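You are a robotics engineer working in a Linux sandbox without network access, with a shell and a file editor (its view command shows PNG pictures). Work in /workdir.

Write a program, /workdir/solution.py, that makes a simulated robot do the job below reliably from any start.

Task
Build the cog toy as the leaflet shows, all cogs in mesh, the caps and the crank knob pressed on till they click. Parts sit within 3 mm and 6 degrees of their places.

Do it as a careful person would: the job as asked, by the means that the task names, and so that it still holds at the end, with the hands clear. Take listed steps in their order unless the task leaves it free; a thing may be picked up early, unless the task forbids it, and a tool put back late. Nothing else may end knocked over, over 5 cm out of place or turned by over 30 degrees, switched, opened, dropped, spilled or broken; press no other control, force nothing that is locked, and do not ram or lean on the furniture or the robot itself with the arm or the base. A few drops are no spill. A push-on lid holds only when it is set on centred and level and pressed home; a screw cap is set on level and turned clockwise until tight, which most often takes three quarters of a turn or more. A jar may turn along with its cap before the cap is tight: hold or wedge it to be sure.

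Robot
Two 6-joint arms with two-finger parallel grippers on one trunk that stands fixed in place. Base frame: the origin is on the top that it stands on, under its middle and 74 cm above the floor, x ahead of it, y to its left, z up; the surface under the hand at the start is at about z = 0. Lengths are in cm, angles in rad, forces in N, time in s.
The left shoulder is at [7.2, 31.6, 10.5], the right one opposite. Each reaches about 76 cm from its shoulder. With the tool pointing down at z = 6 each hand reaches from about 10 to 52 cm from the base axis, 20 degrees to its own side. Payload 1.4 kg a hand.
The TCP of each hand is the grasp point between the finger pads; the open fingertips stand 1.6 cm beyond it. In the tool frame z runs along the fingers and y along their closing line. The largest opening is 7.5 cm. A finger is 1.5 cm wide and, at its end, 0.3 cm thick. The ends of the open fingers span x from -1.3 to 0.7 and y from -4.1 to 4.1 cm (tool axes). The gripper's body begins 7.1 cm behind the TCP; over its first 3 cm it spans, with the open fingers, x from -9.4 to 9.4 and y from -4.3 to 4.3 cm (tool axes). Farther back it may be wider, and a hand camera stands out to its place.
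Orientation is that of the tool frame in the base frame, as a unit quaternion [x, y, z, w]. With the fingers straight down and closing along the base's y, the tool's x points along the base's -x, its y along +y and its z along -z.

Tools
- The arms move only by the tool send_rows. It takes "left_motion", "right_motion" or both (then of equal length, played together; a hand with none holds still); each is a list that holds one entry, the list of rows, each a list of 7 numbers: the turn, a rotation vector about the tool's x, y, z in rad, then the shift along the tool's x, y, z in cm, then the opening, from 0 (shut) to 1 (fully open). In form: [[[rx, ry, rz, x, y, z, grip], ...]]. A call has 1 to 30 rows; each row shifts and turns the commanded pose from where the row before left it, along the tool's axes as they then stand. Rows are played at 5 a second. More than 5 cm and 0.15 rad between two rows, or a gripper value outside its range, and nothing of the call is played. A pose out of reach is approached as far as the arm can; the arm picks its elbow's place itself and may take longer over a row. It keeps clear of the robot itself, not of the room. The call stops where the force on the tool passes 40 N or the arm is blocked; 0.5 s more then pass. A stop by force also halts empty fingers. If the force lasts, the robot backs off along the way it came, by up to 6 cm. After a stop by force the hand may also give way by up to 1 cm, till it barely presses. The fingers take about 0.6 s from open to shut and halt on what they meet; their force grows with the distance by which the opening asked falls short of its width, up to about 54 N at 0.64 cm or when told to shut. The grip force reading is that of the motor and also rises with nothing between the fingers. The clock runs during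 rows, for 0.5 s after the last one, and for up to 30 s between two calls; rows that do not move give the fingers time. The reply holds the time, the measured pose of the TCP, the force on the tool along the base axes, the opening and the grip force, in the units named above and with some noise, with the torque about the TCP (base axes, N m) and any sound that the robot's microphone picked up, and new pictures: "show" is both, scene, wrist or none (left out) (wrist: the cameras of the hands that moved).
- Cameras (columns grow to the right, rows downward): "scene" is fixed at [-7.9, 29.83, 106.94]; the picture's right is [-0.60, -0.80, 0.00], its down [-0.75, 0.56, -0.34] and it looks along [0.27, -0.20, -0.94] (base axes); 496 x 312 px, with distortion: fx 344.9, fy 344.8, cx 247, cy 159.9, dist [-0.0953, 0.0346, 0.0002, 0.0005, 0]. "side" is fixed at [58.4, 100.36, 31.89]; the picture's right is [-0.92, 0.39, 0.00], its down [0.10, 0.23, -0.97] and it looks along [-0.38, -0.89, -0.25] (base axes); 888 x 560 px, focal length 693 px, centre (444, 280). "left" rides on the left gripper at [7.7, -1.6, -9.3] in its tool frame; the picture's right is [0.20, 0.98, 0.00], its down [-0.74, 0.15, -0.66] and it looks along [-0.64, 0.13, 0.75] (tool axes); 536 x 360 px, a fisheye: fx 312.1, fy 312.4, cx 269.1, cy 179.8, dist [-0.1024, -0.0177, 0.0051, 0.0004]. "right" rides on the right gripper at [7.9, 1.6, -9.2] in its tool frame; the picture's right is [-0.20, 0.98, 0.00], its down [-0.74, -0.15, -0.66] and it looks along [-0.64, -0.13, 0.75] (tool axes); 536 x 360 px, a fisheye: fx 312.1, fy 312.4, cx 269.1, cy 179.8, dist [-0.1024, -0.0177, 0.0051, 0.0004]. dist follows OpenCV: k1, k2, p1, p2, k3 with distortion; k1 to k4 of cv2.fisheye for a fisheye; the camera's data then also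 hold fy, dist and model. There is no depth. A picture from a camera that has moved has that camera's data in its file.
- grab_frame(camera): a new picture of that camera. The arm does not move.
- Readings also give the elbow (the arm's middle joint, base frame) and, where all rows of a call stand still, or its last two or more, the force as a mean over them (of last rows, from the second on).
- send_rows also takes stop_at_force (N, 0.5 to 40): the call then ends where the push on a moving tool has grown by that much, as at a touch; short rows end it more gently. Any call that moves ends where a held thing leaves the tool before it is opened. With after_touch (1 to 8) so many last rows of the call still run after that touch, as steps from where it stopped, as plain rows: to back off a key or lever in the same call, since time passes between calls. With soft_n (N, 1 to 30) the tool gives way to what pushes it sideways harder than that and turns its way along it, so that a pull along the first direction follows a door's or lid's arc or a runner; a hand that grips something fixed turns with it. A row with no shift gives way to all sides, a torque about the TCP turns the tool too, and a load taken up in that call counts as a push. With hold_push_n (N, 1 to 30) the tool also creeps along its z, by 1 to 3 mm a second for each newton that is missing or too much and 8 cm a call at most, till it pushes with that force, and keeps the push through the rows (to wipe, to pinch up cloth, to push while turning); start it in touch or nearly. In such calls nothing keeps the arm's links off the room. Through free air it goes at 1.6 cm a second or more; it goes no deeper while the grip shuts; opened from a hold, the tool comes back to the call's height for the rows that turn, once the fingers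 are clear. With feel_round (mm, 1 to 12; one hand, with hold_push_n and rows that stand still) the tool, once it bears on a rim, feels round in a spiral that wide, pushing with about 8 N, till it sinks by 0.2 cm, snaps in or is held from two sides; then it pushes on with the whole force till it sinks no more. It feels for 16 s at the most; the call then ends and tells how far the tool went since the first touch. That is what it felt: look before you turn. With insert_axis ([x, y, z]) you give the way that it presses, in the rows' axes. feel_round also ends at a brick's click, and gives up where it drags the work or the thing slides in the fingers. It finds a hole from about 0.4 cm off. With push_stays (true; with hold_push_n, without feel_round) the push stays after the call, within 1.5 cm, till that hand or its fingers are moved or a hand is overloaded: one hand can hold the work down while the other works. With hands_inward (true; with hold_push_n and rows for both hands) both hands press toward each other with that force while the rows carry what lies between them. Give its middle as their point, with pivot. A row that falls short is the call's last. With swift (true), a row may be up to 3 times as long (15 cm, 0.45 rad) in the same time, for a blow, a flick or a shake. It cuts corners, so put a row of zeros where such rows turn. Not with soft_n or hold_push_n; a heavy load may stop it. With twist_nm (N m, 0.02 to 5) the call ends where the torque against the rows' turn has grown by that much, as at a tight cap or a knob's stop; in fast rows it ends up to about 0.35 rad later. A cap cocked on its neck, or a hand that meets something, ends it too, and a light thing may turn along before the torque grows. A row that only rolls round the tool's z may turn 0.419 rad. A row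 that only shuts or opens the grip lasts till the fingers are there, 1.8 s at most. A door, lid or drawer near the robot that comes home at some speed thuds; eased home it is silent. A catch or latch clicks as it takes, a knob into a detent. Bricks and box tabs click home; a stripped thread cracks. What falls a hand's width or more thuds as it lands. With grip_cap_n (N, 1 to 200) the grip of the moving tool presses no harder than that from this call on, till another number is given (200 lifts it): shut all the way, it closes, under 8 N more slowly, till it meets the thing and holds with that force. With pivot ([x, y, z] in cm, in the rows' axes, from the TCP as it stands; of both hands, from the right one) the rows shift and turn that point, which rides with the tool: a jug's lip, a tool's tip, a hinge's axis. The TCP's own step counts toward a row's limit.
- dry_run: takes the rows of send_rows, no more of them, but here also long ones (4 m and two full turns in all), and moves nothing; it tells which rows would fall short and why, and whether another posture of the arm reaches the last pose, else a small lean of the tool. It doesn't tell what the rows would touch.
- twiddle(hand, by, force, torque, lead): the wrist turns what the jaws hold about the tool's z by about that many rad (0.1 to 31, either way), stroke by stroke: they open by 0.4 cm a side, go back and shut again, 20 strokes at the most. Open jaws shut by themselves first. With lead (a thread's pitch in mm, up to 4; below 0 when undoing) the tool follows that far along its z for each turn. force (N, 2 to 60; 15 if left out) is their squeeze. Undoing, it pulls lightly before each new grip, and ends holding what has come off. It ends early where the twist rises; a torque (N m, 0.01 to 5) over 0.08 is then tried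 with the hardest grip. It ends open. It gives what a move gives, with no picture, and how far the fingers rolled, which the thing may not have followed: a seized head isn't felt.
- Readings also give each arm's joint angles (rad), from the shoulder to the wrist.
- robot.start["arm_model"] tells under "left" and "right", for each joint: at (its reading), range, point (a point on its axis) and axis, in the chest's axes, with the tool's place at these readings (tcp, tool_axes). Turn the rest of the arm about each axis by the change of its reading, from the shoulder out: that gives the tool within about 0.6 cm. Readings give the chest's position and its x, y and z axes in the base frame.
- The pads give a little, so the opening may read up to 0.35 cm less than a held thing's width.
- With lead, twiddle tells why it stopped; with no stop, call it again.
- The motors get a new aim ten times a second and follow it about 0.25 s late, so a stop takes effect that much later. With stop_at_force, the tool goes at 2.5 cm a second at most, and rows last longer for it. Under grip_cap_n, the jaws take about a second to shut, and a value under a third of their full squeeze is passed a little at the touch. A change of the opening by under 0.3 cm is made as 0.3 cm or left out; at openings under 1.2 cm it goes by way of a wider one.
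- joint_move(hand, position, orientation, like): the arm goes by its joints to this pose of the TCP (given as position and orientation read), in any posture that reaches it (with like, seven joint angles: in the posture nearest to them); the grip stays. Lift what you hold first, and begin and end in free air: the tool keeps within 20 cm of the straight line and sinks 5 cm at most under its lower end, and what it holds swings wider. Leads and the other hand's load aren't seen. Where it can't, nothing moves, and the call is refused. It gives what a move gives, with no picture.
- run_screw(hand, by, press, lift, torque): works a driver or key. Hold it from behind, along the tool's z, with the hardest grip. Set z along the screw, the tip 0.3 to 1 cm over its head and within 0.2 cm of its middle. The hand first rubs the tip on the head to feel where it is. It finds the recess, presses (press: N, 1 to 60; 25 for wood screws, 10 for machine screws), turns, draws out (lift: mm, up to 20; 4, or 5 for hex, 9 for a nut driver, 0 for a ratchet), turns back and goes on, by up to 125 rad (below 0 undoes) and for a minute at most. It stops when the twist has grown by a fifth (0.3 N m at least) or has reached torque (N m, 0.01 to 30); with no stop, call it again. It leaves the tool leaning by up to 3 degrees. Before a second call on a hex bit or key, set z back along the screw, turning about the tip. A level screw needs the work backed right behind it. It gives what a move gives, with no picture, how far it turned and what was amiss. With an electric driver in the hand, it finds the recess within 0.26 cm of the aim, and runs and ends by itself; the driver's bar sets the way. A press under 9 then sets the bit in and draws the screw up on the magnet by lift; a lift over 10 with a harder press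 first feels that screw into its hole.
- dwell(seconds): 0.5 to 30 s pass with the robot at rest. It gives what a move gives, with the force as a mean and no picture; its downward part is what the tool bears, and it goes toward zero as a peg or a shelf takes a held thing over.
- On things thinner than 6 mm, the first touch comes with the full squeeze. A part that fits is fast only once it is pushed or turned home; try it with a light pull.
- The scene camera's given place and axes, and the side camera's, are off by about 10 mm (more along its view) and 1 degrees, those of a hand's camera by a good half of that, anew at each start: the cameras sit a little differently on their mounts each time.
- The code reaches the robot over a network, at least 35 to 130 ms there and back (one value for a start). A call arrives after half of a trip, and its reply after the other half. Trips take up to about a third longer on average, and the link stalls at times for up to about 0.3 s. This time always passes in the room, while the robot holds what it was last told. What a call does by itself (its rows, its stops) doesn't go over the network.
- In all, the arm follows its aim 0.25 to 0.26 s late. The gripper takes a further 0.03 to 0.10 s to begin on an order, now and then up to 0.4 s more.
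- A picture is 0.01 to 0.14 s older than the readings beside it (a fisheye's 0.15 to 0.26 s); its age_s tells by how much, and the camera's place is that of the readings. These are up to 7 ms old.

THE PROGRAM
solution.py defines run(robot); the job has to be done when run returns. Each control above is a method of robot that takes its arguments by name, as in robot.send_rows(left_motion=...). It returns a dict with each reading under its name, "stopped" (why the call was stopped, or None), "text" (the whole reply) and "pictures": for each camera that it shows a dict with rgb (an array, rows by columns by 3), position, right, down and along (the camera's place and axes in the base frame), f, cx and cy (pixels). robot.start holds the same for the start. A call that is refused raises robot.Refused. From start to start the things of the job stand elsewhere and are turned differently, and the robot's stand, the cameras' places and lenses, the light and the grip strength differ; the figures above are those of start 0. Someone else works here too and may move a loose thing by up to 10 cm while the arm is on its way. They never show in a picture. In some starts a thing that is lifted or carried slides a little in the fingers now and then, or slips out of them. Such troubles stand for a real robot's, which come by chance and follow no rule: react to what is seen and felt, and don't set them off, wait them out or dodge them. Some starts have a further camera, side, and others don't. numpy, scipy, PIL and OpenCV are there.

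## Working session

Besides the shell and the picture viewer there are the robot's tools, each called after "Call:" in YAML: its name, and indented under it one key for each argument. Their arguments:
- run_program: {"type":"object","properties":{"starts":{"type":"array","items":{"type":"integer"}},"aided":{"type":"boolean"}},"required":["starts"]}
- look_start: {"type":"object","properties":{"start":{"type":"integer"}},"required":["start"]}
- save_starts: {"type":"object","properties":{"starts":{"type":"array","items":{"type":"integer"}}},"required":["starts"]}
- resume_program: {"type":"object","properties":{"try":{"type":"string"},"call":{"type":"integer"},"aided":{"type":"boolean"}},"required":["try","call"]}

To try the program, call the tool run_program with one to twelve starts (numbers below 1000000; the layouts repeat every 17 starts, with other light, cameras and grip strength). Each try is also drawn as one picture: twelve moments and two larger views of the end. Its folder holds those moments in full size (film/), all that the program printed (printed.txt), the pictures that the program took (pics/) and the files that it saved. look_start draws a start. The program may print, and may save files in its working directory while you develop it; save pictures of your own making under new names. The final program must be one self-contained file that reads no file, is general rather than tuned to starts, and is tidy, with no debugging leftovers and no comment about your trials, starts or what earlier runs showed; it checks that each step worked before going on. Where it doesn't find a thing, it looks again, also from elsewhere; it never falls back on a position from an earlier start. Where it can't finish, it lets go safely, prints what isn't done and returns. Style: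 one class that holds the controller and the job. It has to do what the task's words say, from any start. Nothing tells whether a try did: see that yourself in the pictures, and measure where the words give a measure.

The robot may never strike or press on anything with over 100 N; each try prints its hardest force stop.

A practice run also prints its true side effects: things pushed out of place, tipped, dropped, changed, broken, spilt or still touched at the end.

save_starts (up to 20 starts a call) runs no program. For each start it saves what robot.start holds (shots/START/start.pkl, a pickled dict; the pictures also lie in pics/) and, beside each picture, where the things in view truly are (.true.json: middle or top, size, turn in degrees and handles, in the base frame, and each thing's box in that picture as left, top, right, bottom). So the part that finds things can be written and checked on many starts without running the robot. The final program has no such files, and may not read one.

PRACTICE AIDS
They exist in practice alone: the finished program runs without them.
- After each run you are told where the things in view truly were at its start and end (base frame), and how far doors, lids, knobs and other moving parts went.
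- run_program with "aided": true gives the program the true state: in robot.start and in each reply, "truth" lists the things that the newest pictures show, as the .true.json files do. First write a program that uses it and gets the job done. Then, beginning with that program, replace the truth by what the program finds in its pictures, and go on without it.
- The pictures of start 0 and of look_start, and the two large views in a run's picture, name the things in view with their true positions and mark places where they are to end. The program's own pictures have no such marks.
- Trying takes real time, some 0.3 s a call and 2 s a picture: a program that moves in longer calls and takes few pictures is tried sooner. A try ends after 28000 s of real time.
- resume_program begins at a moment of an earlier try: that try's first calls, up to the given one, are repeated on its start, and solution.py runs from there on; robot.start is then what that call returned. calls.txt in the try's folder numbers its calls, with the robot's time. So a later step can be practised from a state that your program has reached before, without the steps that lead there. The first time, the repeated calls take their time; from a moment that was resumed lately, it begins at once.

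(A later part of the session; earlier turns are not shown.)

```bash
cd /workdir; cat src/c_1look.py
```

```text
    # ------------------------------------------------------------ pictures

    def snapshot(self, hand):
        """A view from the hand's camera, with the hand at rest."""
        if hand.name not in (self.reply.get('pictures') or {}):
            self.play_rows(hand, still=1, show='wrist')
        picture = self.reply['pictures'][hand.name]
        axes = np.array([picture['right'], picture['down'], picture['along']], float).T
        camera = pose(picture['position'], Rotation.from_matrix(axes).as_rotvec())
        shot = Record(index=hand.index, foot=hand.foot, angles=hand.angles, play=hand.play,
                      torques=gravity_torques(hand.angles),
                      mount=inv(forward(hand.foot, hand.angles)) @ camera)
        if hand.mount is None:
            hand.mount = inv(hand.reading) @ camera
            hand.lens = {key: picture[key] for key in ('f', 'fy', 'cx', 'cy', 'dist')}
        return Record(hand=hand, shot=shot, lens=hand.lens, opening=hand.opening,
                      rgb=np.float32(picture['rgb']), camera=self.camera_of(shot))

    def develop(self, view):
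        """Masks the fingers and the picture's dark corners, and names the colours."""
        hand, (rows, columns) = view.hand, view.rgb.shape[:2]
        y, x = np.indices((rows, columns))
        rim = np.hypot(x - view.lens['cx'], y - view.lens['cy']) > .45 * columns
        hidden = np.uint8(rim & (view.rgb.max(2) < 20))
        pieces = [np.linspace(*finger[level:level + 2], 4).reshape(-1, 3)
                  for finger in finger_corners(view.opening) for level in range(3)]
        pieces += [np.array([(x, y + dy, z) for x, z in ((.9, -5.6), (-9, -5), (.9, -8))
                             for dy in (0, 1.5)]) for y in np.arange(-6, 5, 1.5)]
        for piece in pieces:
            outline = cv2.convexHull(np.int32(self.in_hand_pixels(hand, piece)))
            cv2.fillConvexPoly(hidden, outline, 1)
        hidden[[0, -1]] = hidden[:, [0, -1]] = 1
        view.clear = cv2.dilate(hidden, np.ones((7, 7), np.uint8)) == 0
        view.labels = classify(view.rgb, view.clear, hand.chroma)
        return view

    def look(self, hand):
        return self.develop(self.snapshot(hand))

    def find_fingertips(self, hand, views):
        """The open fingers are what stays dark while all else goes by."""
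        light = np.percentile([view.rgb.mean(2) for view in views], 70, axis=0).astype(np.float32)
        light = cv2.resize(light, None, fx=4, fy=4, interpolation=cv2.INTER_CUBIC)
        tips = []
        for finger in finger_corners(FULL_OPENING):
            tip, knee = self.in_hand_pixels(hand, finger[:2, :2].mean(1))
            corner = np.int32(4 * (tip - (55, 55))).clip(0)
            window = light[corner[1]:corner[1] + 520, corner[0]:corner[0] + 440]
            dark = np.uint8(window < np.percentile(window, (2, 70)).mean())
            _, pieces, stats, _ = cv2.connectedComponentsWithStats(dark)
            points = np.argwhere(pieces == 1 + stats[1:, cv2.CC_STAT_AREA].argmax())[:, ::-1]
            outward = points @ unit(tip - knee)
            tips.append((points[outward > outward.max() - 4].mean(0) + corner - 1.5) / 4
                        + .5 * unit(tip - knee))
        hand.tips = np.array(tips)

    def find_furniture(self, views):
        """The table is the rectangle round the largest patch of its colour. The leaflet's foot
        is a stretch of paper with table before it and at both ends."""
        def pattern(x, y):
            beside = np.abs(y) - LEAFLET.width / 2
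            return ((x > 0) & (x < 2) & (beside < 0), (x < 0) & (x > -2) & (beside < 0),
                    (np.abs(x) < 1.5) & (beside > 0) & (beside < 3))
        table = from_above(views, 0, 'table')
        patches = cv2.morphologyEx(np.uint8(table > .6), cv2.MORPH_OPEN, np.ones((5, 5), np.uint8))
        outline = max(cv2.findContours(patches, cv2.RETR_EXTERNAL, cv2.CHAIN_APPROX_SIMPLE)[0],
                      key=cv2.contourArea)
        self.table = cv2.boxPoints(cv2.minAreaRect(outline)) * 2 * CELL + MAP_CORNER
        self.log('table', self.table.round().tolist())  #dbg
        layers = [from_above(views, 0, 'white'), table, table / 2]
        score, frame = best_rectangle(layers, pattern, np.arange(-70, 71, 2) * DEG)
        self.log('leaflet', score, frame[:2, 3], heading(frame) / DEG)  #dbg
        if score > 1.6:
            self.leaflet = frame
        self.furniture = self.map_furniture()

    # ------------------------------------------------------------ the board

    def toy(self, without=None):
        """The board's solids with those of the parts on it, in the board's frame."""
        return self.models['board'] + [body for part in self.fitted_parts() if part is not without
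                                       for body in placed(self.models[part.kind], part.seat)]

    def carried(self, without=None):
        return [(self.models[hand.held.kind], hand.held.pose) for hand in self.hands
                if hand.held and hand.held is not without]

    def fit_slab(self, view, guess, covariance, widths):
        """Fits the board's outline to where the table ends."""
        toy, region = self.toy(), ~shows(view, 'table') * (1 - .5 * ~shows(view, 'wood'))
        return fit(view, toy[:1], guess, covariance, widths, (), region,
                   [(toy[1:], guess)] + self.carried())

    def fit_toy(self, view, guess, covariance, widths=(6, 3)):
        """Fits the board with all that is on it, starting from a guess and from its outline."""
        outline = self.fit_slab(view, guess, covariance, widths)
        fits = [fit(view, self.toy(), start, covariance, fine=(6, 4, 2.5, 1.5, 1.2), others=self.carried())
                for start in [guess] + ([outline.pose] if outline else [])]
        return max(filter(None, fits), key=lambda found: found.support, default=None)

    def find_board(self, views):
        """Finds the board anew and calibrates the arms on it, from rough to fine."""
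        def pattern(x, y):
            out = np.maximum(np.abs(x) - BOARD.length / 2, np.abs(y) - BOARD.width / 2)
            return out < 0, (out > 0) & (out < 3)
        colours = {'wood'} | {KINDS[part.kind].colour for part in self.fitted_parts()} - {'white', 'black'}
        layers = [from_above(views, 1.5, *colours), from_above(views, 1.5, 'table')]
        score, frame = best_rectangle(layers, pattern, np.arange(0, 180, 4) * DEG)
        if score < 1.05:
            raise RuntimeError('the board is not in sight')
        board, earlier = Record(pose=frame), self.sightings
        inner = apply(frame, np.c_[board_outline() * .8, np.full(len(board_outline()), BOARD.height)])
        cover = [lookup(shows(view, *colours), pixels_of(view, inner)).mean() for view in views]
        good = [views[i] for i in np.argsort(cover)[::-1] if cover[i] > .12]
        for widths, slack in (((45, 30, 20, 12, 8, 5, 3), 20), ((20, 12, 8, 5, 3), 8)):
            self.sightings = list(earlier)
            for view in good:
                noise = loose(slack / 10, slack / 200) + view_noise(view, board.pose, slack)
                found = self.fit_slab(view, board.pose, noise, widths)
                if found and found.support > .7 and found.count > 30:
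                    self.note(view, found, board, found.pose)
                    self.calibrate(2 * (slack > 10), views)
            self.calibrate(4, views)
        turns = [board.pose, board.pose @ about('z', np.pi)]
        fits = [[self.fit_toy(view, guess, view_noise(view, guess, 4)) for view in good] for guess in turns]
        better = np.argmax([sum(found.support for found in row if found) for row in fits])
        board.pose, self.sightings = turns[better], list(earlier)
        for view, found in zip(good, fits[better]):
            if found and found.support > .5 and found.count > 40:
                self.note(view, found, board, found.pose)
        if len(self.sightings) < len(earlier) + 2:
            raise RuntimeError('the board could not be measured')
        self.calibrate(4, views)
        self.board = board

    def fit_seated(self, view, part, board, lift=0.):
        """Fits a part at its seat on the board, free to turn and to sit somewhat higher."""
        spec = KINDS[part.kind]
        return fit(view, self.models[part.kind], board @ part.seat,
                   loose(.05, .1 * bool(spec.teeth), .03 + lift), (10, 6, 3),
                   region=shows(view, spec.colour), others=[(self.toy(part), board)] + self.carried())

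    def locate_board(self, view):
        """Where this view has the board, after reading how its cogs are turned. None if it is
        not where it was."""
        guess = self.board.pose
        noise = loose(.15, .01) + view_noise(view, guess, 2)
        found = self.fit_toy(view, guess, noise, (12, 6, 3))
        if not found:
            return None
        cogs = [part for part in self.fitted_parts() if KINDS[part.kind].teeth]
        for part in cogs:
            cog = self.fit_seated(view, part, found.pose)
            if cog and cog.support > .6 and cog.count > 40:
                turn = heading(inv(found.pose @ part.seat) @ cog.pose)
                self.log('   ', part.kind, 'turned', round(turn / DEG, 1), round(cog.support, 2), cog.count)  #dbg
                part.seat = part.seat @ about('z', turn) @ self.best_twin(view, part, cog.pose)
        if cogs:
            found = fit(view, self.toy(), found.pose, noise, others=self.carried()) or found
        self.log('  board', round(found.support, 2), found.count, gap(found.pose, guess), np.sqrt(np.diag(found.spread))[:3])  #dbg
        if found.support < .55:
            return None
        if norm(gap(found.pose, guess) * (1, 1, 0, 0, 0, 12)) > .7:
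            self.board = Record(pose=pose(found.pose[:3, 3] * (1, 1, 0), heading(found.pose) * UP))
        self.note(view, found, self.board, found.pose)
        seen = inv(view.camera) @ found.pose
        self.calibrate(1, [view])
        return view.camera @ seen

    # ------------------------------------------------------------ the loose parts

    def fitted_parts(self):
        return [part for part in self.parts if part.seat is not None]

    def loose_parts(self):
        return [part for part in self.parts if part.seat is None
                and all(part is not hand.held for hand in self.hands)]

    def add_part(self, kind, frame, seat=None):
        mark = Record(pose=pose(middle_of(kind, frame) * (1, 1, 0), heading(frame) * UP))
        self.parts.append(Record(kind=kind, pose=frame, odd=False, looks=0., votes=np.zeros(len(twins(kind))),
                                 mark=mark, seat=seat, in_hand=None, gripped=None, taken=None, width=None, balked=False))
        return self.parts[-1]

    def forget(self, part):
        self.parts = [other for other in self.parts if other is not part]
        self.last_seen[part.kind] = middle_of(part.kind, part.pose) * (1, 1, 0)

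    def fit_part(self, view, kind, guess, odd, shift=.6):
        """Fits a part that rests flat or, if it is odd, anyhow above the table."""
        turn = .15 * bool(KINDS[kind].teeth) if abs(guess[2, 2]) > .9 else .4
        noise = loose(shift, turn, .7 * odd, .25 * odd) + view_noise(view, guess, 1.5)
        scale = view.lens['f'] / norm(gap(guess, view.camera)[:3])
        coarse = [width for width in (14, 10, 7) if width < .8 * scale] + [5, 3]
        found = fit(view, self.models[kind], guess, noise, coarse, region=shows(view, KINDS[kind].colour),
                    others=[(self.toy(), self.board.pose)] + self.carried())
        if not found or odd and lowest_of(kind, found.pose) < -.4:
            return None
        found.odd = odd
        return found

    def blobs(self, view, kind, anywhere):
        """The rays toward patches of a part's colour and size; unless it may be anywhere, only
        toward those that have the bare table round them."""
        spec, eye = KINDS[kind], view.camera[:3, 3]
        patch, rims = np.uint8(shows(view, spec.colour)), drum(self.models[kind][0], .1 if anywhere else .7)
        taken = [self.board.pose @ part.seat for part in self.fitted_parts() if part.kind == kind]
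        for frame in taken + [hand.held.pose for hand in self.hands if hand.held and hand.held.kind == kind]:
            cv2.fillConvexPoly(patch, cv2.convexHull(np.int32(pixels_of(view, apply(frame, rims)))), 0)
        patch = cv2.morphologyEx(patch, cv2.MORPH_OPEN, cv2.getStructuringElement(cv2.MORPH_CROSS, (3, 3)))
        for outline in cv2.findContours(patch, cv2.RETR_EXTERNAL, cv2.CHAIN_APPROX_NONE)[0]:
            hull = cv2.convexHull(outline)
            size = cv2.moments(hull)
            if size['m00'] < 25:
                continue
            centre = np.array([size['m10'], size['m01']]) / size['m00']
            rays = unproject(view.lens, hull[:, 0]) @ view.camera[:3, :3].T
            if rays[:, 2].max() > -.25:
                continue
            ray = unit(np.r_[cv2.minEnclosingCircle(np.float32(-100 * rays[:, :2] / rays[:, 2:]))[0], -100])
            spot = eye + ray * (.8 - eye[2]) / ray[2]
            thick = DISC if spec.teeth else min(spec.height, 2.5)
            area = size['m00'] * (norm(spot - eye) / view.lens['f']) ** 2
            expected = np.pi * spec.radius ** 2 * -ray[2] + 2 * spec.radius * thick * norm(ray[:2])
            filled = shows(view, spec.colour)[cv2.fillConvexPoly(0 * patch, hull, 1) > 0].mean()
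            around = outline[:, 0] + 5 * unit(outline[:, 0] - centre)
            alone = (lookup(view.clear, around).mean() > .85
                     and lookup(shows(view, 'table'), around).mean() > .6)
            if (.35 < area / expected < 2.6 and filled > (.8 if kind == 'knob' else .45)
                    and height_at(self.furniture < .5, spot) and (alone or anywhere)):
                yield ray

    def evidence(self, kind, frame, views):
        """For each view, how much of a part at this pose would be in sight, and how much of it
        shows in its colour."""
        spec, things = KINDS[kind], [(self.toy(), self.board.pose)] + self.carried()
        rims = drum(self.models[kind][0])
        points, shares = apply(frame, rims.mean(0) + (rims - rims.mean(0)) * (.7, .7, .3)), []
        for view in views:
            labels = lookup(view.labels, pixels_of(view, points))
            if labels.any():
                labels = labels * in_sight(points, view.camera[:3, 3], things)
            shares.append([np.mean(labels > 0), np.mean(labels == COLOURS.index(spec.colour))])
        return np.array(shares).T

    def identify(self, view, kind, ray, witnesses):
        """How a part rests along this ray: the best fit of the ways it could, the likelier first.
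        With other views as witnesses, it may rest anyhow and on anything."""
        spec, eye = KINDS[kind], view.camera[:3, 3]
        flat, lying = [(0, 0)], [(yaw, np.pi / 2) for yaw in np.arange(8) * np.pi / 4]
        usual, other = (lying, flat) if kind == 'knob' else (flat, [(0, np.pi)] if spec.teeth else lying)
        rounds = [(usual, 0, False, 0)]
        if witnesses is not None:
            spots = eye + np.outer((np.arange(.5, 8, .25) - eye[2]) / ray[2], ray)
            tops = height_at(self.heights(), spots)
            levels = np.unique(tops[(tops > 1) & (spots[:, 2] > tops) & (spots[:, 2] < tops + 2)])
            leaning = product(np.arange(6) * np.pi / 3, (.4, .8, 1.5, 2.7) if spec.teeth else (.6,))
            anyhow = [*usual, *other, *leaning]
            rounds += [(other, 0, False, .02)] + [(usual + other, level, False, .05) for level in levels]
            rounds += [(anyhow, level, True, .15) for level in (0, *levels)]
        best = Record(score=0, support=0)
        for ways, level, odd, doubt in rounds:
            if best.score > .85 - doubt:
                break
            for yaw, lean in ways:
                for phase in np.arange(3) * 2 * np.pi / 3 / spec.teeth if spec.teeth else [0]:
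                    guess = resting(kind, level * UP, yaw, lean) @ about('z', phase)
                    middle = apply(guess, drum(self.models[kind][0])).mean(0)
                    spot = eye + ray * (middle[2] - eye[2]) / ray[2] - middle
                    found = self.fit_part(view, kind, pose(spot * (1, 1, 0)) @ guess, odd)
                    if not found or found.support < max(.68, best.score + doubt):
                        continue
                    found.score, whole = found.support - doubt, found.share > .7
                    if witnesses is not None:
                        seen, shown = self.evidence(kind, found.pose, [view, *witnesses])
                        found.score -= max(0, .8 - (shown[1:].sum() + .08) / (seen[1:].sum() + .1))
                        whole = seen[0] > .4
                        found.seen, found.shown = seen, shown  #dbg
                    best = found if whole and found.score > best.score else best
        return best if best.score > .45 else None

    def votes(self, view, part, frames):
        """What a view says for each of a part's look-alike poses: where the red cog has its pin,
        how the yellow one's pinion is turned, at which end a cap or the knob is hollow."""
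        kind, spec = part.kind, KINDS[part.kind]
        toward = apply(inv(frames[0]), view.camera[None, :3, 3])[0] - spec.height / 2 * UP
        if kind == 'red cog':
            pins = apply(frames, np.c_[circle(.12, 5) + (PIN.offset, 0), np.full(5, DISC + .5)])
            pixels = pixels_of(view, pins)
            pale = -lookup(tones(view.rgb)[..., 0], pixels).mean(1)
            things = [(self.toy(part), self.board.pose)] + self.carried(part)
            clear = (lookup(view.clear, pixels) & in_sight(
                pins.reshape(-1, 3), view.camera[:3, 3], things).reshape(-1, 5)).all(1)
            if clear.sum() < 6 or unit(toward)[2] < .5:
                return 0
            return clear * (4 * (pale - np.median(pale[clear])) - .8).clip(-.3, 1) * (15 / norm(toward)) ** 2
        if kind == 'yellow cog':
            fits = [fit(view, self.models[kind][1:2], frame, loose(.01, .005), fine=(1.5,))
                    for frame in frames[:7]]
            return np.tile([found.support if found else 0 for found in fits], 2)
        if kind not in PRESSED:
            return np.zeros(len(frames)) if spec.teeth else frames[:, 2, 2]
        end, facing = spec.height * (toward[2] > 0), abs(unit(toward)[2]) - .25
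        rings = [pixels_of(view, apply(frames[0], np.c_[circle(radius, 12), np.full(12, end)]))
                 for radius in (.12, .68)]
        if facing < 0 or not lookup(view.clear, rings[0]).all():
            return 0
        centre, rim = (np.median(lookup(view.rgb[..., 0], ring)) for ring in rings)
        hollow = np.clip((.78 - centre / (rim + 1)) * 5, -1, 1) * facing * 10 / norm(toward)
        return hollow * np.array((-1, 1) if end else (1, -1))

    def best_twin(self, view, part, frame):
        """The turn from a part's pose to the look-alike that has most votes after this view.
        Its lead is kept so small that two clear views overturn it."""
        votes = part.votes + self.votes(view, part, frame @ twins(part.kind))
        best = votes.argmax()
        part.votes = np.roll(votes - votes[best], -best).clip(-1.7)
        return twins(part.kind)[best]

    def take_sighting(self, view, part, found):
        frame = nearest_twin(part.kind, found.pose, part.pose)
        part.pose, part.odd = frame @ self.best_twin(view, part, frame), found.odd
        part.looks += found.support
        if part.mark and found.pose[2, 2] > .99:
            self.note(view, found, part.mark, nearest_twin(part.kind, found.pose, part.mark.pose))

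    def register(self, views, lost=None):
        """Updates the list of loose parts from these views, the best fit having the last word.
        One kind may be looked for anywhere."""
        for part, view in product(self.loose_parts(), views):
            middle = middle_of(part.kind, part.pose)
            pixels = pixels_of(view, middle + np.c_[circle(.5, 8), np.zeros(8)])
            if lookup(shows(view, 'table'), pixels).all() and norm(middle - view.camera[:3, 3]) < 35:
                self.log('  gone', part.kind, middle)  #dbg
                self.forget(part)
        for kind in dict.fromkeys(step.kind for step in STEPS[len(self.fitted_parts()):]):
            fits = []
            for view in views:
                witnesses = [other for other in views if other is not view] if kind == lost else None
                fits += [(self.identify(view, kind, ray, witnesses), view)
                         for ray in self.blobs(view, kind, kind == lost)]
            for found, view in sorted((each for each in fits if each[0]), key=lambda each: each[0].score):
                part = self.part_at(kind, found)
                part.mark = None if kind == lost else part.mark
                self.take_sighting(view, part, found)
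                if kind == lost:  #dbg
                    self.log('  seen', middle_of(kind, found.pose), posture(found.pose), found.odd, round(found.support, 2), round(found.score, 2))  #dbg

    def drop_doubles(self):
        """Of two loose parts at one place, the less often seen is a mistake."""
        kept = []
        for part in sorted(self.loose_parts(), key=lambda part: -part.looks):
            if any(norm(middle_of(part.kind, part.pose) - middle_of(other.kind, other.pose))
                   < max(1.5, KINDS[other.kind].radius, KINDS[part.kind].radius) for other in kept):
                self.log('  double', part.kind, part.pose[:3, 3], part.looks)  #dbg
                self.parts = [other for other in self.parts if other is not part]
            else:
                kept.append(part)

    def part_at(self, kind, found):
        """The loose part that a fit is of: a known one, or a new one."""
        middle = middle_of(kind, found.pose)
        for part in self.loose_parts():
            if part.kind == kind and norm(middle_of(kind, part.pose) - middle) < 1.9:
                return part
        self.log('  new', kind, middle, posture(found.pose), round(found.support, 2), found.odd)  #dbg
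        return self.add_part(kind, found.pose)

    def sweep(self, hand):
        """Views that show the hand's half of the table."""
        views, hand.grip = [], 1.
        for stance in SURVEY:
            with suppress(RuntimeError):
                self.travel(hand, self.stance(hand, *stance), not views, still=2, show='wrist')
                views.append(self.snapshot(hand))
        self.park(hand)
        return views

    def survey(self):
        """Looks over the whole table with both hands, calibrates and lists the things."""
        views, self.parts, self.sightings, self.board = [], [], [], None
        for hand in self.hands:
            own = self.sweep(hand)
            self.find_fingertips(hand, own)
            hand.chroma = table_chroma(own)
            views += own
        self.calibrate(3, views)
        for view in views:
            self.develop(view)
        self.find_board(views)
        self.find_furniture(views)
        for view in views:
            self.register([view])
        self.calibrate(3, views)
        for part in self.parts:
            if part.pose[2, 2] > .99:
                part.pose = nearest_twin(part.kind, part.mark.pose, part.pose)
        self.drop_doubles()
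        self.log('survey', [(p.kind, posture(p.pose), middle_of(p.kind, p.pose)[:2].round(1).tolist(), round(float(p.looks), 1)) for p in self.parts])  #dbg
        return views  #dbg

    def get_bearings(self):
        """Surveys the table, and once more if the views disagree, as when a thing moved meanwhile."""
        try:
            self.survey()
            if sum(max(0, self.count_loose(kind) - needed(kind)) for kind in KINDS) < 2:
                return
        except RuntimeError as trouble:
            print(f'Looking again, because {trouble}.')
        self.survey()

    def views_of(self, spot, count):
        """Views of a spot from several sides, taken as they are asked for."""
        yaw, tilt, back = (each.ravel() for each in np.meshgrid(
            np.arange(12) * np.pi / 6, np.array([0, 15, 30, 45]) * DEG, (10, 14, 19)))
        tools = pose(spot) @ about('z', yaw) @ about('y', np.pi - tilt) @ pose(np.outer(back, (.35, 0, -1)))
        hands = [hand for hand in self.hands if hand.held] or self.hands
        costs = np.array([self.effort(hand, tools, -1.5, self.heights(), FULL_OPENING, hand.held)
                          for hand in hands]) + (tilt / (25 * DEG)) ** 2 + np.abs(back - 14) / 8
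        for _ in range(count):
            which, best = np.unravel_index(costs.argmin(), costs.shape)
            if not np.isfinite(costs.min()):
                return
            costs += 6 * (np.abs(wrap(yaw - yaw[best])) < 1.2)
            costs[1 - which:2 - which] += 1
            hand = hands[which]
            hand.grip = 0. if hand.held else 1.
            self.park(self.hands[1 - hand.index])
            try:
                self.travel(hand, tools[best], still=3, show='wrist')
            except RuntimeError:
                continue
            yield self.look(hand)
```

```bash
cd /workdir; cat src/a_base.py
```

```text
"""Builds the cog toy of the leaflet with two arms and their hand cameras.

The hand cameras survey the table; the same pictures calibrate the arms. Each part is then
measured from close by, picked, measured again in the fingers together with the board, put on
its axle and checked. Lengths are in cm, angles in rad, poses are 4 x 4 matrices.
"""
from contextlib import suppress
from itertools import product
from types import SimpleNamespace as Record

import cv2
import numpy as np
from numpy.linalg import inv, norm
from scipy.spatial.transform import Rotation

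DEG = np.pi / 180

# The arm: the offset before each joint, the joint axes, and the TCP beyond the last joint.
LINKS = np.array([(0, 0, 10.51), (2, 0, 0), (0, 0, 26.4), (-6, 0, 24.5), (0, 0, 7.35), (0, 0, 0)])
AXES = np.eye(3)[[2, 1, 1, 1, 0, 2]]
TCP = np.array([4.4, 0, 16.7])
FULL_OPENING = 7.5
# Which of the seven readings are these joints, and what they read at zero.
JOINTS, JOINT_ZERO = [0, 1, 3, 4, 5, 6], np.array([0, 0, 0, 0, np.pi / 2, 0])
# What the readings do not tell, as a mean and a spread: joint offsets, the camera's mount,
# sag per N m of gravity, and backlash.
ERROR_MEAN = np.array([[0] * 6, [0] * 6, [0, .06, .07, .35, 2, 0], [-.15, 0, 0, 0, 0, -.04]]) * DEG
ERROR_SPREAD = np.array([[1.5, 1.5, 1.5, 3, 3, 3], [30, 30, 30, .7, .7, .7],
                         [.01, .1, .15, .4, .8, .8], [.1, .05, .03, .05, .1, .1]]) * DEG
STAND_SPREAD = np.array([1, 1, 1, .015, .015, .015])
# A finger's corners in the tool frame, level by level, with y counted from its pad.
FINGER = np.array([[(.7, 0, 1.6), (.7, .3, 1.6), (-.6, .3, 1.6), (-.6, 0, 1.6)],
                   [(.7, 0, -1.3), (.7, .75, -1.3), (-3.5, .9, -1.3), (-3.5, 0, -1.3)],
                   [(.8, 0, -4.8), (.8, 2.4, -4.8), (-5.8, 2.3, -3.1), (-5.8, 0, -3.1)],
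                   [(.8, 0, -6.8), (.8, 2.5, -6.8), (-9.8, 2.5, -3.5), (-9.8, 0, -3.5)]])
# Roughly what the robot keeps apart, as balls with their radius last: those on a finger, the
# right hand and the wrist from those on the base, the arm's first joint and its second.
FINGER_BALLS = np.array([(-.6, 0, -.6, 1.3), (-.6, 1.8, -5.8, 1.6)])
HAND_BALLS = np.array([(-5.7, 0, -8.5, 5.7), (8.7, 1.9, -12, 2.7), (3.3, 1.6, -10.2, 1.5)])
WRIST_BALLS = np.array([(-11.4, 0, 6.3, 4.4), (3.5, 0, 6.8, 5.5)])
BODY_BALLS = [np.array([(-1.1, 0, 1.1, 6.9), (-15.2, 0, 4.3, 13.3), (-1.4, 0, 8.1, 3.5),
                        (-4.4, 0, 17.2, 2.8), (-9.7, 0, 28.7, 2.5)]),
              np.array([(7.8, 0, -5.3, 1.1), (1.4, 0, -.9, 5.3)]),
              np.array([(-1.4, 0, 5.8, 4.8), (-.5, 0, 10.9, 3.4)])]
PARKED_RADIUS = 5.3

PAD = np.array([.08, 0, 1.15])
TILTS = np.array([-25, -18, -10, 0, 10, 20, 30, 37, 44]) * DEG
RIM_TILTS = np.array([-20, -10, 0, 44, 48]) * DEG
TRANSIT = 12.5
HOVER = 3.5
RAKE = 2.5
RELAY = 2.
STEEPEST = 32 * DEG
PATIENCE = 400.
UP = np.array([0, 0, 1.])
# The map of heights: its cell, its corner and its rows and columns.
CELL, MAP_CORNER, MAP_SIZE = .25, np.array([-20, -90]), (720, 440)

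# The toy. Axles: place on the board and height of the top.
BOARD = Record(length=29.6, width=16., corner=1.5, height=1.98)
AXLES = np.array([(-8.832, .802, 7.5), (-3.305, -1.777, 6.5), (.628, 2.897, 6.),
                  (5.213, -.32, 6.), (9.965, 2.649, 6.)])
AXLE_RADIUS = .49
BORE = .535
HUB_RADIUS = 1.26
DISC = 1.18
PINION = Record(teeth=8, foot=1.5)
PIN = Record(offset=2.75, radius=.37, height=.95)
TOOTH = ((-.552, .325), (0, .281), (.388, .133))
THREE_TEETH = 3.6
# Width is where the fingers hold a part, and tips how high above its foot they end.
KINDS = {
    'short spacer': Record(colour='white', radius=1., height=.9, teeth=0, width=2., tips=.12),
    'tall spacer': Record(colour='black', radius=1., height=2.4, teeth=0, width=2., tips=1.),
    'cap': Record(colour='orange', radius=1.04, height=1.5, teeth=0, width=2.08, tips=.4),
    'knob': Record(colour='wood', radius=.9, height=4., teeth=0, width=1.8, tips=2.4),
    'red cog': Record(colour='red', radius=4.4, height=2.2, teeth=16, width=2.52, tips=1.36),
    'yellow cog': Record(colour='yellow', radius=3.9, height=2.7, teeth=14, width=4.78, tips=1.5),
    'green cog': Record(colour='green', radius=2.9, height=2.2, teeth=10, width=2.52, tips=1.36),
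    'blue cog': Record(colour='blue', radius=3.4, height=2.2, teeth=12, width=2.52, tips=1.36),
    'purple cog': Record(colour='purple', radius=2.9, height=2.2, teeth=10, width=2.52, tips=1.36),
}
PRESSED = ('cap', 'knob')
POSTURES = ('upright', 'lying', 'inverted')
# The leaflet's steps: the part, its axle and the height at which it ends.
SEAT = BOARD.height + .9
STEPS = [Record(kind=kind, axle=axle, height=height) for kind, axle, height in (
    [('short spacer', axle, BOARD.height) for axle in (1, 2, 3, 4)]
    + [('tall spacer', 0, BOARD.height), ('green cog', 2, SEAT), ('yellow cog', 1, SEAT),
       ('blue cog', 3, SEAT), ('purple cog', 4, SEAT), ('red cog', 0, BOARD.height + 2.4)]
    + [('cap', axle, AXLES[axle, 2] - .85) for axle in range(5)]
    + [('knob', 0, BOARD.height + 2.4 + DISC)])]
# The cog that each one meshes with when it is put on, and that one's teeth at its level.
MATES = {'yellow cog': ('green cog', 10), 'blue cog': ('green cog', 10),
         'purple cog': ('blue cog', 12), 'red cog': ('yellow cog', PINION.teeth)}
LEAFLET = Record(width=42., lean=27 * DEG, wall=18.)

# Hand poses that between them show the whole table: bearing, reach, height, tilt and roll.
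SURVEY = [(-70, 19, 14, 5, -50), (-30, 20, 14, 10, -50), (-10, 20, 14, 20, -50),
          (20, 20, 14, 20, -50), (30, 24, 14, 20, -50), (50, 24, 14, 0, -80), (40, 20, 14, 0, 50),
          (40, 20, 14, 0, 80), (30, 24, 14, 0, 50), (-10, 20, 14, 20, 50), (-40, 19, 14, 5, 80)]

# Colours as log red/green, log blue/green and log brightness, each relative to the table.
PALETTE = [('table', 0, 0, 0), ('table', 0, .04, -.45), ('white', .11, .12, .3),
           ('white', .17, .13, -.15), ('black', .08, .08, -1.15), ('black', .17, .18, -.65),
           ('wood', .31, -.15, .15),
           ('wood', .41, -.24, -.45), ('wood', .17, -.1, .3), ('orange', .67, -.52, -.1),
           ('orange', .8, -.65, -.6), ('orange', .55, -.34, 0),
           ('red', .9, .07, -.45), ('red', 1.2, 0, -1.1), ('yellow', .34, -.7, 0),
           ('yellow', .45, -1.2, -.6), ('green', -.33, -.3, -.35), ('green', -.55, -.55, -.9),
           ('blue', -.27, .6, -.5), ('purple', .47, .72, -.7)]
COLOURS = ['hidden'] + sorted({entry[0] for entry in PALETTE})


# ---------------------------------------------------------------- poses and the arm's geometry

def pose(shift=(0, 0, 0), turn=(0, 0, 0)):
    """Poses from shifts and rotation vectors, singly or stacked."""
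    shift, turn = np.broadcast_arrays(np.array(shift, float), np.array(turn, float))
    out = np.zeros(shift.shape[:-1] + (4, 4))
    matrices = Rotation.from_rotvec(turn.reshape(-1, 3).copy()).as_matrix()
    out[..., :3, :3] = matrices.reshape(shift.shape + (3,))
    out[..., :3, 3] = shift
    out[..., 3, 3] = 1
    return out


def about(axis, angle):
    """A turn about the axis 'x', 'y' or 'z'."""
    return pose(turn=np.multiply.outer(angle, np.eye(3)['xyz'.index(axis)]))


def raised(frame, height):
    return pose(np.multiply.outer(height, (0, 0, 1))) @ frame


def gap(to, origin):
    """The shift and the turn, along the base axes, that lead from one pose to another."""
    turn = to[..., :3, :3] @ np.swapaxes(origin[..., :3, :3], -1, -2)
    vector = Rotation.from_matrix(turn.reshape(-1, 3, 3)).as_rotvec().reshape(turn.shape[:-1])
    return np.concatenate([to[..., :3, 3] - origin[..., :3, 3], vector], -1)


def moved(frame, step):
    """The pose after such a shift and turn."""
    out = pose(turn=step[..., 3:]) @ frame
    out[..., :3, 3] = frame[..., :3, 3] + step[..., :3]
    return out


def apply(frame, points):
    return points @ np.swapaxes(frame[..., :3, :3], -1, -2) + frame[..., None, :3, 3]


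def unit(vectors):
    return vectors / (norm(vectors, axis=-1, keepdims=True) + 1e-12)


def wrap(angle, period=2 * np.pi):
    return (angle + period / 2) % period - period / 2


def heading(frame):
    """The turn about the vertical of a thing that stands or lies, told by its y axis."""
    return np.arctan2(-frame[..., 0, 1], frame[..., 1, 1])


def slant(tool):
    """How far a z axis is from pointing straight down."""
    return np.arccos((-tool[..., 2, 2]).clip(-1, 1))


def joint_frames(foot, angles):
    """The frames of the six joints and, last, that of the TCP."""
    links = pose(LINKS, AXES * angles[..., None])
    frames = [pose(foot)]
    for joint in range(6):
        frames.append(frames[-1] @ links[..., joint, :, :])
    return frames[1:] + [frames[-1] @ pose(TCP)]


def forward(foot, angles):
    return joint_frames(foot, angles)[-1]


def inverse(foot, tool):
    """The joint angles for tool poses; not a number where the arm is too short."""
    wrist = tool[..., :3, 3] - tool[..., :3, :3] @ TCP - foot
    swing = np.arctan2(wrist[..., 1], wrist[..., 0])
    rest = about('z', -swing) @ tool
    pitch = np.arctan2(rest[..., 0, 2], rest[..., 2, 2]) % (2 * np.pi)
    out = norm(wrist[..., :2], axis=-1) - LINKS[1, 0] - LINKS[4, 2] * np.sin(pitch)
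    up = wrist[..., 2] - LINKS[0, 2] - LINKS[4, 2] * np.cos(pitch)
    upper, fore = LINKS[2, 2], norm(LINKS[3])
    cosine = (out ** 2 + up ** 2 - upper ** 2 - fore ** 2) / (2 * upper * fore)
    bend = np.arccos(np.where(np.abs(cosine) < .97, cosine, np.nan))
    shoulder = np.arctan2(out, up) - np.arctan2(fore * np.sin(bend), upper + fore * np.cos(bend))
    elbow = bend - np.arctan2(LINKS[3, 0], LINKS[3, 2])
    return np.stack([swing, shoulder, elbow, pitch - shoulder - elbow,
                     -np.arcsin(rest[..., 1, 2].clip(-1, 1)),
                     np.arctan2(rest[..., 1, 0], rest[..., 1, 1])], -1)


def gravity_torques(angles):
    """What the arm's own weight puts on each joint, in N m."""
    frames = joint_frames((0, 0, 0), angles)
    at = [frame[..., :3, 3] for frame in frames]
    masses = [(1, 1.3, (at[1] + at[2]) / 2), (2, 1., (at[2] + at[3]) / 2), (3, .6, at[4]),
              (5, .9, apply(frames[6], np.array([[-3., 0, -9]]))[..., 0, :])]
    return np.stack([sum((np.cross(centre - at[joint], (0, 0, -.0981 * mass))
                          * (frames[joint][..., :3, :3] @ AXES[joint])).sum(-1)
                         for last, mass, centre in masses if last >= joint)
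                     for joint in range(6)], -1)


def body_room(hand, angles, opening):
    """About how much nearer the robot would let the hand come to its body or its other arm."""
    frames, finger = joint_frames(hand.foot, angles), FINGER_BALLS + (0, opening / 2, 0, 0)
    own = np.vstack([finger, finger * (1, -1, 1, 1), HAND_BALLS * (1, hand.side, 1, 1)])
    centres = np.concatenate([apply(frames[-1], own[:, :3]), apply(frames[3], WRIST_BALLS[:, :3])], -2)
    gaps = [(norm(centres[..., None, :] - apply(frame, balls[:, :3])[..., None, :, :], axis=-1)
             - balls[:, 3]).min(-1) for frame, balls in zip([np.eye(4), *frames], BODY_BALLS)]
    gaps.append(norm(centres[..., :2] - hand.foot[:2] * (1, -1), axis=-1) - PARKED_RADIUS)
    return (np.min(gaps, 0) - np.r_[own[:, 3], WRIST_BALLS[:, 3]]).min(-1)


def finger_corners(opening):
    """Both fingers' corners, as (finger, level, corner, xyz)."""
    one = FINGER + (0, opening / 2, 0)
    return np.array([one, one * (1, -1, 1)])


def hand_points(opening, side):
    """Points on the hand in the tool frame, each with the room to be kept below it."""
    corners = finger_corners(opening)
    flank = np.linspace(corners[:, :, 1], corners[:, :, 2], 4, axis=2)
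    corners = np.concatenate([corners[:, :, [0, 3]], flank], 2)
    edges = np.linspace(corners[:, :-1], corners[:, 1:], 4, endpoint=False).reshape(-1, 3)
    camera = [(x, side * y, z) for x, z in ((9.4, -8), (6.5, -7.6), (9.4, -10.5)) for y in (.2, 3)]
    body = [(x, y, z) for x, z in ((-9.4, -9), (0, -7.3)) for y in (-4.2, 0, 4.2)]
    points = np.vstack([edges, corners[:, -1].reshape(-1, 3), camera, body])
    return np.c_[points, (.2 * (1.6 - points[:, 2])).clip(0, .6)]


def wrist_points(frames):
    """Points on the wrist's motor, which stands out behind the roll axis, and on its sides."""
    profile = [(-8.5, z) for z in np.linspace(3.5, 11, 6)] + [(x, 11) for x in (-7, -5.5, -4)]
    motor = [(x, y, z) for x, z in profile for y in np.linspace(-3, 3, 5)]
    return apply(frames[3], np.array(motor + [(-4, 0, 0), (0, -4.5, 7), (0, 4.5, 7)]))


# ---------------------------------------------------------------- models of the things

def circle(radius, sides=32):
    angle = np.arange(sides) * 2 * np.pi / sides
    return radius * np.c_[np.cos(angle), np.sin(angle)] / np.cos(np.pi / sides) ** .5


def toothed(teeth):
    flank = np.array([(teeth / 4 + out, -half) for out, half in TOOTH])
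    flank[0, 0] = np.sqrt(flank[0, 0] ** 2 - flank[0, 1] ** 2)
    tooth = np.vstack([flank, flank[::-1] * (1, -1)])
    return np.vstack([tooth @ turn[:2, :2].T
                      for turn in about('z', np.arange(teeth) * 2 * np.pi / teeth)])


def board_outline():
    inner = np.array([BOARD.length, BOARD.width]) / 2 - BOARD.corner
    arcs = []
    for quarter, signs in enumerate(((1, 1), (-1, 1), (-1, -1), (1, -1))):
        angle = (quarter + np.linspace(0, 1, 6)) * np.pi / 2
        arcs.append(inner * signs + BOARD.corner * np.c_[np.cos(angle), np.sin(angle)])
    sides = [np.linspace(arcs[i][-1], arcs[(i + 1) % 4][0], (46, 24)[i % 2])[1:-1]
             for i in range(4)]
    return np.vstack([piece for pair in zip(arcs, sides) for piece in pair])


def solid(outline, bottom, top, at=(0, 0), rounding=0., chamfer=0., levels=3, hole=0.):
    """An upright prism. Each sample of its edges holds a point, a tangent, the normals of the
    two faces that meet there, and whether it is sharp enough to show inside the silhouette."""
    profile = [(0, bottom)]
    if rounding:
        profile += [(rounding * (1 - np.cos(a)), top - rounding * (1 - np.sin(a)))
                    for a in np.linspace(0, np.pi / 2, 5)]
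    else:
        profile += [(0, top - chamfer), (chamfer, top)] if chamfer else [(0, top)]
    following = np.roll(outline, -1, 0)
    along = np.c_[unit(following - outline), np.zeros(len(outline))]
    out, up = np.cross(along, (0, 0, 1)), np.array([0, 0, 1.]) + 0 * along
    middles = np.c_[(outline + following) / 2 + at, np.zeros(len(outline))]
    corners = np.c_[outline + at, np.zeros(len(outline))]
    slopes = unit(np.diff(profile, axis=0))
    faces = [-up] + [rise * out + inset * up for inset, rise in slopes] + [up]
    samples = [(middles - inset * out + z * up, along, faces[i], faces[i + 1],
                up * (i == 0 or not rounding)) for i, (inset, z) in enumerate(profile)]
    samples += [(corners + z * up, up, out, np.roll(out, 1, 0), 0 * up)
                for z in np.linspace(bottom, profile[1][1], 2 * levels + 1)[1::2]]
    rim = np.vstack([corners, middles])[:, :2] - at
< truncated lines 300-320 >
...eight, rounding=.3, levels=8),
                mouth(PIN.radius, 0)]
    if not spec.teeth:
        return [solid(circle(spec.radius), 0, spec.height, hole=BORE)] + mouths
    upper = [solid(circle(HUB_RADIUS), DISC, spec.height, levels=2)]
    if kind == 'yellow cog':
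        upper = [solid(toothed(PINION.teeth), PINION.foot, spec.height, levels=1)]
    if kind == 'red cog':
        upper += [solid(circle(PIN.radius, 12), DISC, DISC + PIN.height, (PIN.offset, 0), chamfer=.1)]
    return [solid(toothed(spec.teeth), 0, DISC, levels=1)] + upper + mouths


def board_model():
    return [solid(board_outline(), 0, BOARD.height, levels=1)] + [
        solid(circle(AXLE_RADIUS, 16), BOARD.height, top, (x, y), chamfer=.15, levels=7)
        for x, y, top in AXLES]


def solids(shape):
    return [body for body in shape if body.radii is not None]


def placed(shape, seat):
    """A model's solids as they stand at an upright pose."""
    return [Record(edges=body.edges @ seat[:3, :3].T + np.outer((1, 0, 0, 0, 0), seat[:3, 3]),
                   at=seat[:2, :2] @ body.at + seat[:2, 3], bearings=body.bearings + heading(seat),
                   radii=body.radii, hole=body.hole, bottom=body.bottom + seat[2, 3],
                   top=body.top + seat[2, 3])
            for body in solids(shape)]


def drum(body, margin=0.):
    """Points on the two rims of the cylinder round a solid."""
    rim = circle(body.radii.max() + margin, 16) + body.at
    return np.array([(x, y, z) for x, y in rim for z in (body.bottom, body.top)])


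def flipped(kind):
    return raised(about('x', np.pi), KINDS[kind].height)


def twins(kind):
    """The turns of a part after which it looks the same, or nearly."""
    spec = KINDS[kind]
    if spec.teeth:
        return about('z', np.arange(spec.teeth) * 2 * np.pi / spec.teeth)
    return np.array([np.eye(4), flipped(kind)])


def nearest_twin(kind, frame, like):
    frames, column = frame @ twins(kind), 0 if KINDS[kind].teeth else 2
    return frames[(frames[:, :3, column] @ like[:3, column]).argmax()]


def needed(kind, done=0):
    """How many parts of a kind the steps after so many call for."""
    return sum(step.kind == kind for step in STEPS[done:])


def clamped(kind, frame):
    """Where a part at this pose in the tool frame comes to lie as the fingers shut on it."""
    axis, middle = frame[..., :3, 2], middle_of(kind, frame)
    square = unit(axis * np.where(np.abs(axis[..., 1:2]) > .7, (0, 1, 0), (1, 0, 1)))
    return pose(middle * (1, 0, 1), np.cross(axis, square)) @ pose(-middle) @ frame


def middle_of(kind, frame):
    return frame[..., :3, 3] + frame[..., :3, 2] * KINDS[kind].height / 2


def lowest_of(kind, frame):
    """The height of a part's lowest point."""
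    spec, cos = KINDS[kind], frame[..., 2, 2].clip(-1, 1)
    rims = ((0, spec.radius), (DISC * bool(spec.teeth), spec.radius), (spec.height, spec.width / 2))
    return frame[..., 2, 3] + np.min([z * cos - radius * np.sqrt(1 - cos ** 2) for z, radius in rims], 0)


def posture(frame):
    return 'upright' if frame[2, 2] > .6 else 'inverted' if frame[2, 2] < -.6 else 'lying'


def resting(kind, spot, yaw, lean):
    """The pose of a part that stands over a spot, its axis leaning so far from the vertical."""
    frame = about('z', yaw) @ about('y', lean) @ pose((0, 0, -KINDS[kind].height / 2))
    return pose(spot) @ raised(frame, -lowest_of(kind, frame))


def loose(shift, turn, lift=0., lean=0.):
    """The covariance of a thing that may have slid and turned on what it stands on."""
    return np.diag(np.square([shift, shift, lift, lean, lean, turn]))


def first_hit(shape, eye, rays):
    """How far rays from the eye go before they meet one of the solids."""
    nearest = np.full(len(rays), np.inf)
    rise = np.where(np.abs(rays[:, 2]) < 1e-9, 1e-9, rays[:, 2])
    flat = (rays[:, :2] ** 2).sum(1) + 1e-12
    for body in solids(shape):
        start = eye[:2] - body.at
        middle = -(rays[:, :2] @ start) / flat
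        half = np.sqrt(np.maximum(middle ** 2 - (start @ start - body.radii.max() ** 2) / flat, 0))
        ends = np.sort([(body.bottom - eye[2]) / rise, (body.top - eye[2]) / rise], 0)
        enter = np.maximum(np.maximum(ends[0], middle - half), 0)
        leave = np.minimum(ends[1], middle + half)
        which = np.flatnonzero(leave > enter)
        run = enter[which, None] + (leave - enter)[which, None] * np.linspace(.02, .98, 12)
        x, y = (start[i] + run * rays[which, i, None] for i in (0, 1))
        rim = np.interp(np.arctan2(y, x), body.bearings, body.radii, period=2 * np.pi)
        inside = (np.hypot(x, y) + .02 < rim) & (np.hypot(x, y) > 1.06 * body.hole)
        nearest[which] = np.minimum(nearest[which], np.where(inside, run, np.inf).min(1))
    return nearest


def in_sight(points, eye, things):
    """Which points none of these things, given as (shape, pose), hides from the eye."""
    rays = points - eye
    hits = [first_hit(shape, apply(inv(at), eye[None])[0], unit(rays) @ at[:3, :3])
            for shape, at in things]
    return np.min(hits, 0) > norm(rays, axis=1) - .25


def visible_edges(shape, frame, eye, others=()):
    """The edge samples that an eye sees: points, tangents and outward directions in the thing's
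    frame, and which of them lie on a silhouette."""
    points, tangents, one, two, sharp = np.vstack([b.edges for b in shape]).transpose(1, 0, 2)
    toward = apply(inv(frame), eye[None]) - points
    fronts = [(toward * normal).sum(1) >= 0 for normal in (one, two)]
    outline = fronts[0] != fronts[1]
    keep = np.flatnonzero(outline | (fronts[0] & (sharp[:, 2] > 0)))
    keep = keep[in_sight(apply(frame, points[keep]), eye, [(shape, frame), *others])]
    return points[keep], tangents[keep], (one + two)[keep], outline[keep]


# ---------------------------------------------------------------- pictures

def stretch(lens, angle):
    """The radius at which the fisheye shows a ray at this angle from its axis."""
    return angle * np.polyval([*lens['dist'][::-1], 1], angle ** 2)


def project(lens, points):
    """The pixels of points given in the camera's frame."""
    radius = np.hypot(points[..., 0], points[..., 1]) + 1e-9
    angle = np.arctan2(radius, points[..., 2])
    scale = np.where(angle < 1.25, stretch(lens, angle), 9) / radius
    return points[..., :2] * scale[..., None] * (lens['f'], lens['fy']) + (lens['cx'], lens['cy'])


def unproject(lens, pixels):
    """The unit rays of pixels, in the camera's frame."""
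    flat = (np.asarray(pixels, float) - (lens['cx'], lens['cy'])) / (lens['f'], lens['fy'])
    table = np.linspace(0, 1.25, 500)
    angle = np.interp(norm(flat, axis=-1), stretch(lens, table), table)[..., None]
    return np.concatenate([np.sin(angle) * unit(flat), np.cos(angle)], -1)


def pixels_of(view, points):
    return project(view.lens, apply(inv(view.camera), points))


def lookup(image, pixels):
    """The image's values at these pixels; zero outside it."""
    column, row = np.moveaxis(np.rint(pixels).astype(int), -1, 0)
    inside = (column >= 0) & (column < image.shape[1]) & (row >= 0) & (row < image.shape[0])
    return (image[row * inside, column * inside].T * inside.T).T


def shows(view, *colours):
    return np.isin(view.labels, [COLOURS.index(colour) for colour in colours])


def tones(rgb):
    logs = np.log(cv2.GaussianBlur(rgb, (0, 0), .8) + 4)
    return np.dstack([logs[..., 0] - logs[..., 1], logs[..., 2] - logs[..., 1], logs.mean(2)])


def table_chroma(views):
    """The commonest chroma of the ground right before the robot."""
    spots = np.dstack([*np.mgrid[8:45, -30:31], np.zeros((37, 61))])
    seen = np.vstack([lookup(tones(view.rgb), pixels_of(view, spots)).reshape(-1, 3) for view in views])
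    seen = seen[seen[:, 2] > 4.3, :2]
    chroma = np.median(seen, 0)
    for width in (.16, .1, .07):
        chroma = np.median(seen[norm(seen - chroma, axis=1) < width], 0)
    return chroma


def classify(rgb, usable, chroma):
    """Each pixel's colour name as an index, given about the table's chroma."""
    tone = tones(rgb)
    coarse, fit = tone[::4, ::4], usable[::4, ::4] & (tone[::4, ::4, 2] > 4)
    for width in (.06, .07):
        table = fit & (norm(coarse[..., :2] - chroma, axis=2) < width)
        if table.sum() > 150:
            chroma = np.median(coarse[table][:, :2], 0)
    weight = table.astype(np.float32)
    overall = np.median(coarse[table if table.sum() > 150 else fit][:, 2])
    local = ((cv2.GaussianBlur(coarse[..., 2] * weight, (0, 0), 6) + .01 * overall)
             / (cv2.GaussianBlur(weight, (0, 0), 6) + .01))
    tone[..., :2] -= chroma
    tone[..., 2] -= cv2.resize(local, rgb.shape[1::-1])
    scale = np.float32([1, 1, .16])
    marks = np.float32([entry[1:] for entry in PALETTE])
    nearest = (tone @ (2 * marks * scale).T - marks ** 2 @ scale).argmax(2)
    names = np.uint8([COLOURS.index(entry[0]) for entry in PALETTE])
    return names[nearest] * usable


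def find_edges(image, pixels, normals, width):
    """The offset and the strength of the best edge along each normal. In a one-channel image
    only a fall counts."""
    step = .5 if width < 8 else 1.
    run = np.arange(-width - 3 * step, width + 3.2 * step, step)
    spots = (pixels[:, None] + normals[:, None] * run[:, None]).astype(np.float32)
    side = np.float32(.7 * normals[:, None, ::-1] * (1, -1))
    profile = sum(cv2.remap(image, spots + k * side, None, cv2.INTER_CUBIC,
                            borderMode=cv2.BORDER_REPLICATE) for k in (-1, 0, 1)) / 3
    change = (profile[:, 3:] + profile[:, 2:-1] - profile[:, 1:-2] - profile[:, :-3]) / 2
    strength = norm(change, axis=2) if change.ndim == 3 else np.maximum(-change, 0)
    offsets = (run[2:-3] + run[3:-2]) / 2
    before, at, after = strength[:, :-2], strength[:, 1:-1], strength[:, 2:]
    score = at * (at >= before) * (at >= after) * np.exp(-.5 * (offsets / width) ** 2)
    best = np.arange(len(score)), score.argmax(1)
    vertex = (before - after)[best] / ((before + after - 2 * at)[best] - 1e-9)
    return offsets[best[1]] + step / 2 * vertex.clip(-2, 2), at[best] * (score[best] > 0)


def view_noise(view, frame, slack=1.):
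    """The covariance that a picture's own uncertain place gives the pose of a thing in it."""
    lever = np.eye(6)
    lever[:3, 3:] = np.cross(frame[:3, 3] - view.camera[:3, 3], np.eye(3))
    return lever * (slack * np.repeat((.06, .002), 3)) ** 2 @ lever.T


def fit(view, shape, frame, covariance, coarse=(), fine=(2.5, 1.5, 1.2), region=None, others=()):
    """Fits a model to a picture: with the coarse widths its silhouette to a region, then with
    the fine ones all its edges to the colours. None where too little of it is in sight."""
    prior, guess = np.eye(7) / .3 ** 2, frame
    prior[:6, :6] = inv(covariance + 1e-10 * np.eye(6))
    if len(coarse):
        region = cv2.GaussianBlur(region.astype(np.float32) * 60, (0, 0), 1)
    bias, edges, seen_at = 0., None, None
    for count, width in enumerate((*coarse, *fine)):
        rough = count < len(coarse)
        if edges is None or norm(gap(frame, seen_at) * (1, 1, 1, 5, 5, 5)) > .3:
            edges, seen_at = visible_edges(shape, frame, view.camera[:3, 3], others), frame
        points, tangents, outward = (vectors @ frame[:3, :3].T for vectors in edges[:3])
        around = pixels_of(view, points + frame[:3, 3] + .01 * np.eye(4)[:, None, 1:])
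        pixels, slopes = around[0], (around[1:] - around[0]).transpose(1, 2, 0) / .01
        normals = unit((slopes @ tangents[..., None])[:, ::-1, 0] * (1, -1))
        pull = (normals[..., None] * slopes).sum(1)
        sign = np.where((pull * outward).sum(1) < 0, -1, 1)[:, None]
        use = lookup(view.clear, pixels) & (edges[3] | (not rough))
        if use.sum() < 12:
            return None
        normals, pull, points = (normals * sign)[use], (pull * sign)[use], points[use]
        offset, strength = find_edges(region if rough else view.rgb, pixels[use], normals, width)
        rows = np.c_[pull, np.cross(points, pull), edges[3][use]]
        trust = np.minimum(strength / 12, 1) * min(1, 80 / use.sum()) / (1.5 if rough else .5) ** 2
        offset = offset - bias * rows[:, 6]
        state, step = np.r_[gap(frame, guess), bias], np.zeros(7)
        for scale in (width, width / 2, max(width / 4, .4)):
            weight = trust / (1 + ((offset - rows @ step) / scale) ** 2)
            normal, gradient = rows.T * weight @ rows, rows.T @ (weight * offset)
            step = np.linalg.solve(normal + prior, gradient - prior @ state)
        frame, bias = moved(frame, step[:6]), bias + step[6]
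    left = offset - rows @ step
    agree = (np.abs(left) < (2 if rough else .8)) * np.minimum(strength / 6, 1)
    # What the picture alone says of the pose, as an offset from the result and its covariance.
    alone = inv(normal + np.diag(np.array([3, 3, 3, .3, .3, .3, .3]) ** -2.))
    return Record(pose=frame, support=agree.mean(), count=int(use.sum()), share=use.mean(),
                  spread=inv(normal + prior)[:6, :6], pixels=pixels[use], agree=agree,  #dbg
                  offset=(alone @ (gradient - normal @ step))[:6], covariance=alone[:6, :6])


def from_above(views, height, *colours):
    """A map, in cells twice the usual size, of how often a spot showed these colours."""
    x, y = np.indices(np.array(MAP_SIZE) // 2)[::-1] * 2 * CELL + MAP_CORNER[:, None, None]
    spots = np.dstack([x, y, np.full(x.shape, height)])
    votes, looks = 0. * x, .2
    for view in views:
        pixels = pixels_of(view, spots)
        weight = lookup(view.clear, pixels) * (40 / norm(spots - view.camera[:3, 3], axis=2)) ** 2
        votes, looks = votes + weight * lookup(shows(view, *colours), pixels), looks + weight
    return votes / looks


def best_rectangle(layers, pattern, headings):
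    """The score and the pose at which a pattern, one mask of x and y for each layer of such a
    map, covers most of them."""
    x, y = np.meshgrid(*[np.arange(-24, 24.1, 2 * CELL)] * 2)
    results = []
    for angle in headings:
        cos, sin = np.cos(angle), np.sin(angle)
        masks = pattern(cos * x + sin * y, cos * y - sin * x)
        score = sum(cv2.filter2D(np.float32(layer), -1, np.float32(mask / mask.sum()),
                                 borderType=cv2.BORDER_CONSTANT) for layer, mask in zip(layers, masks))
        _, top, _, where = cv2.minMaxLoc(score)
        results.append((top, *where, angle))
    top, *cell, angle = max(results)
    return top, pose((*(MAP_CORNER + 2 * CELL * np.array(cell)), 0), angle * UP)


def stamp(ground, points, top):
    """Raises a map of heights to this top within the hull of these points."""
    hull = cv2.convexHull(np.int32((points[:, :2] - MAP_CORNER) / CELL + .5))
    patch = cv2.fillConvexPoly(np.zeros(MAP_SIZE, np.uint8), hull, 1)
    np.maximum(ground, top, out=ground, where=patch > 0)


def height_at(ground, spots):
    return lookup(ground, (spots[..., :2] - MAP_CORNER) / CELL)
```

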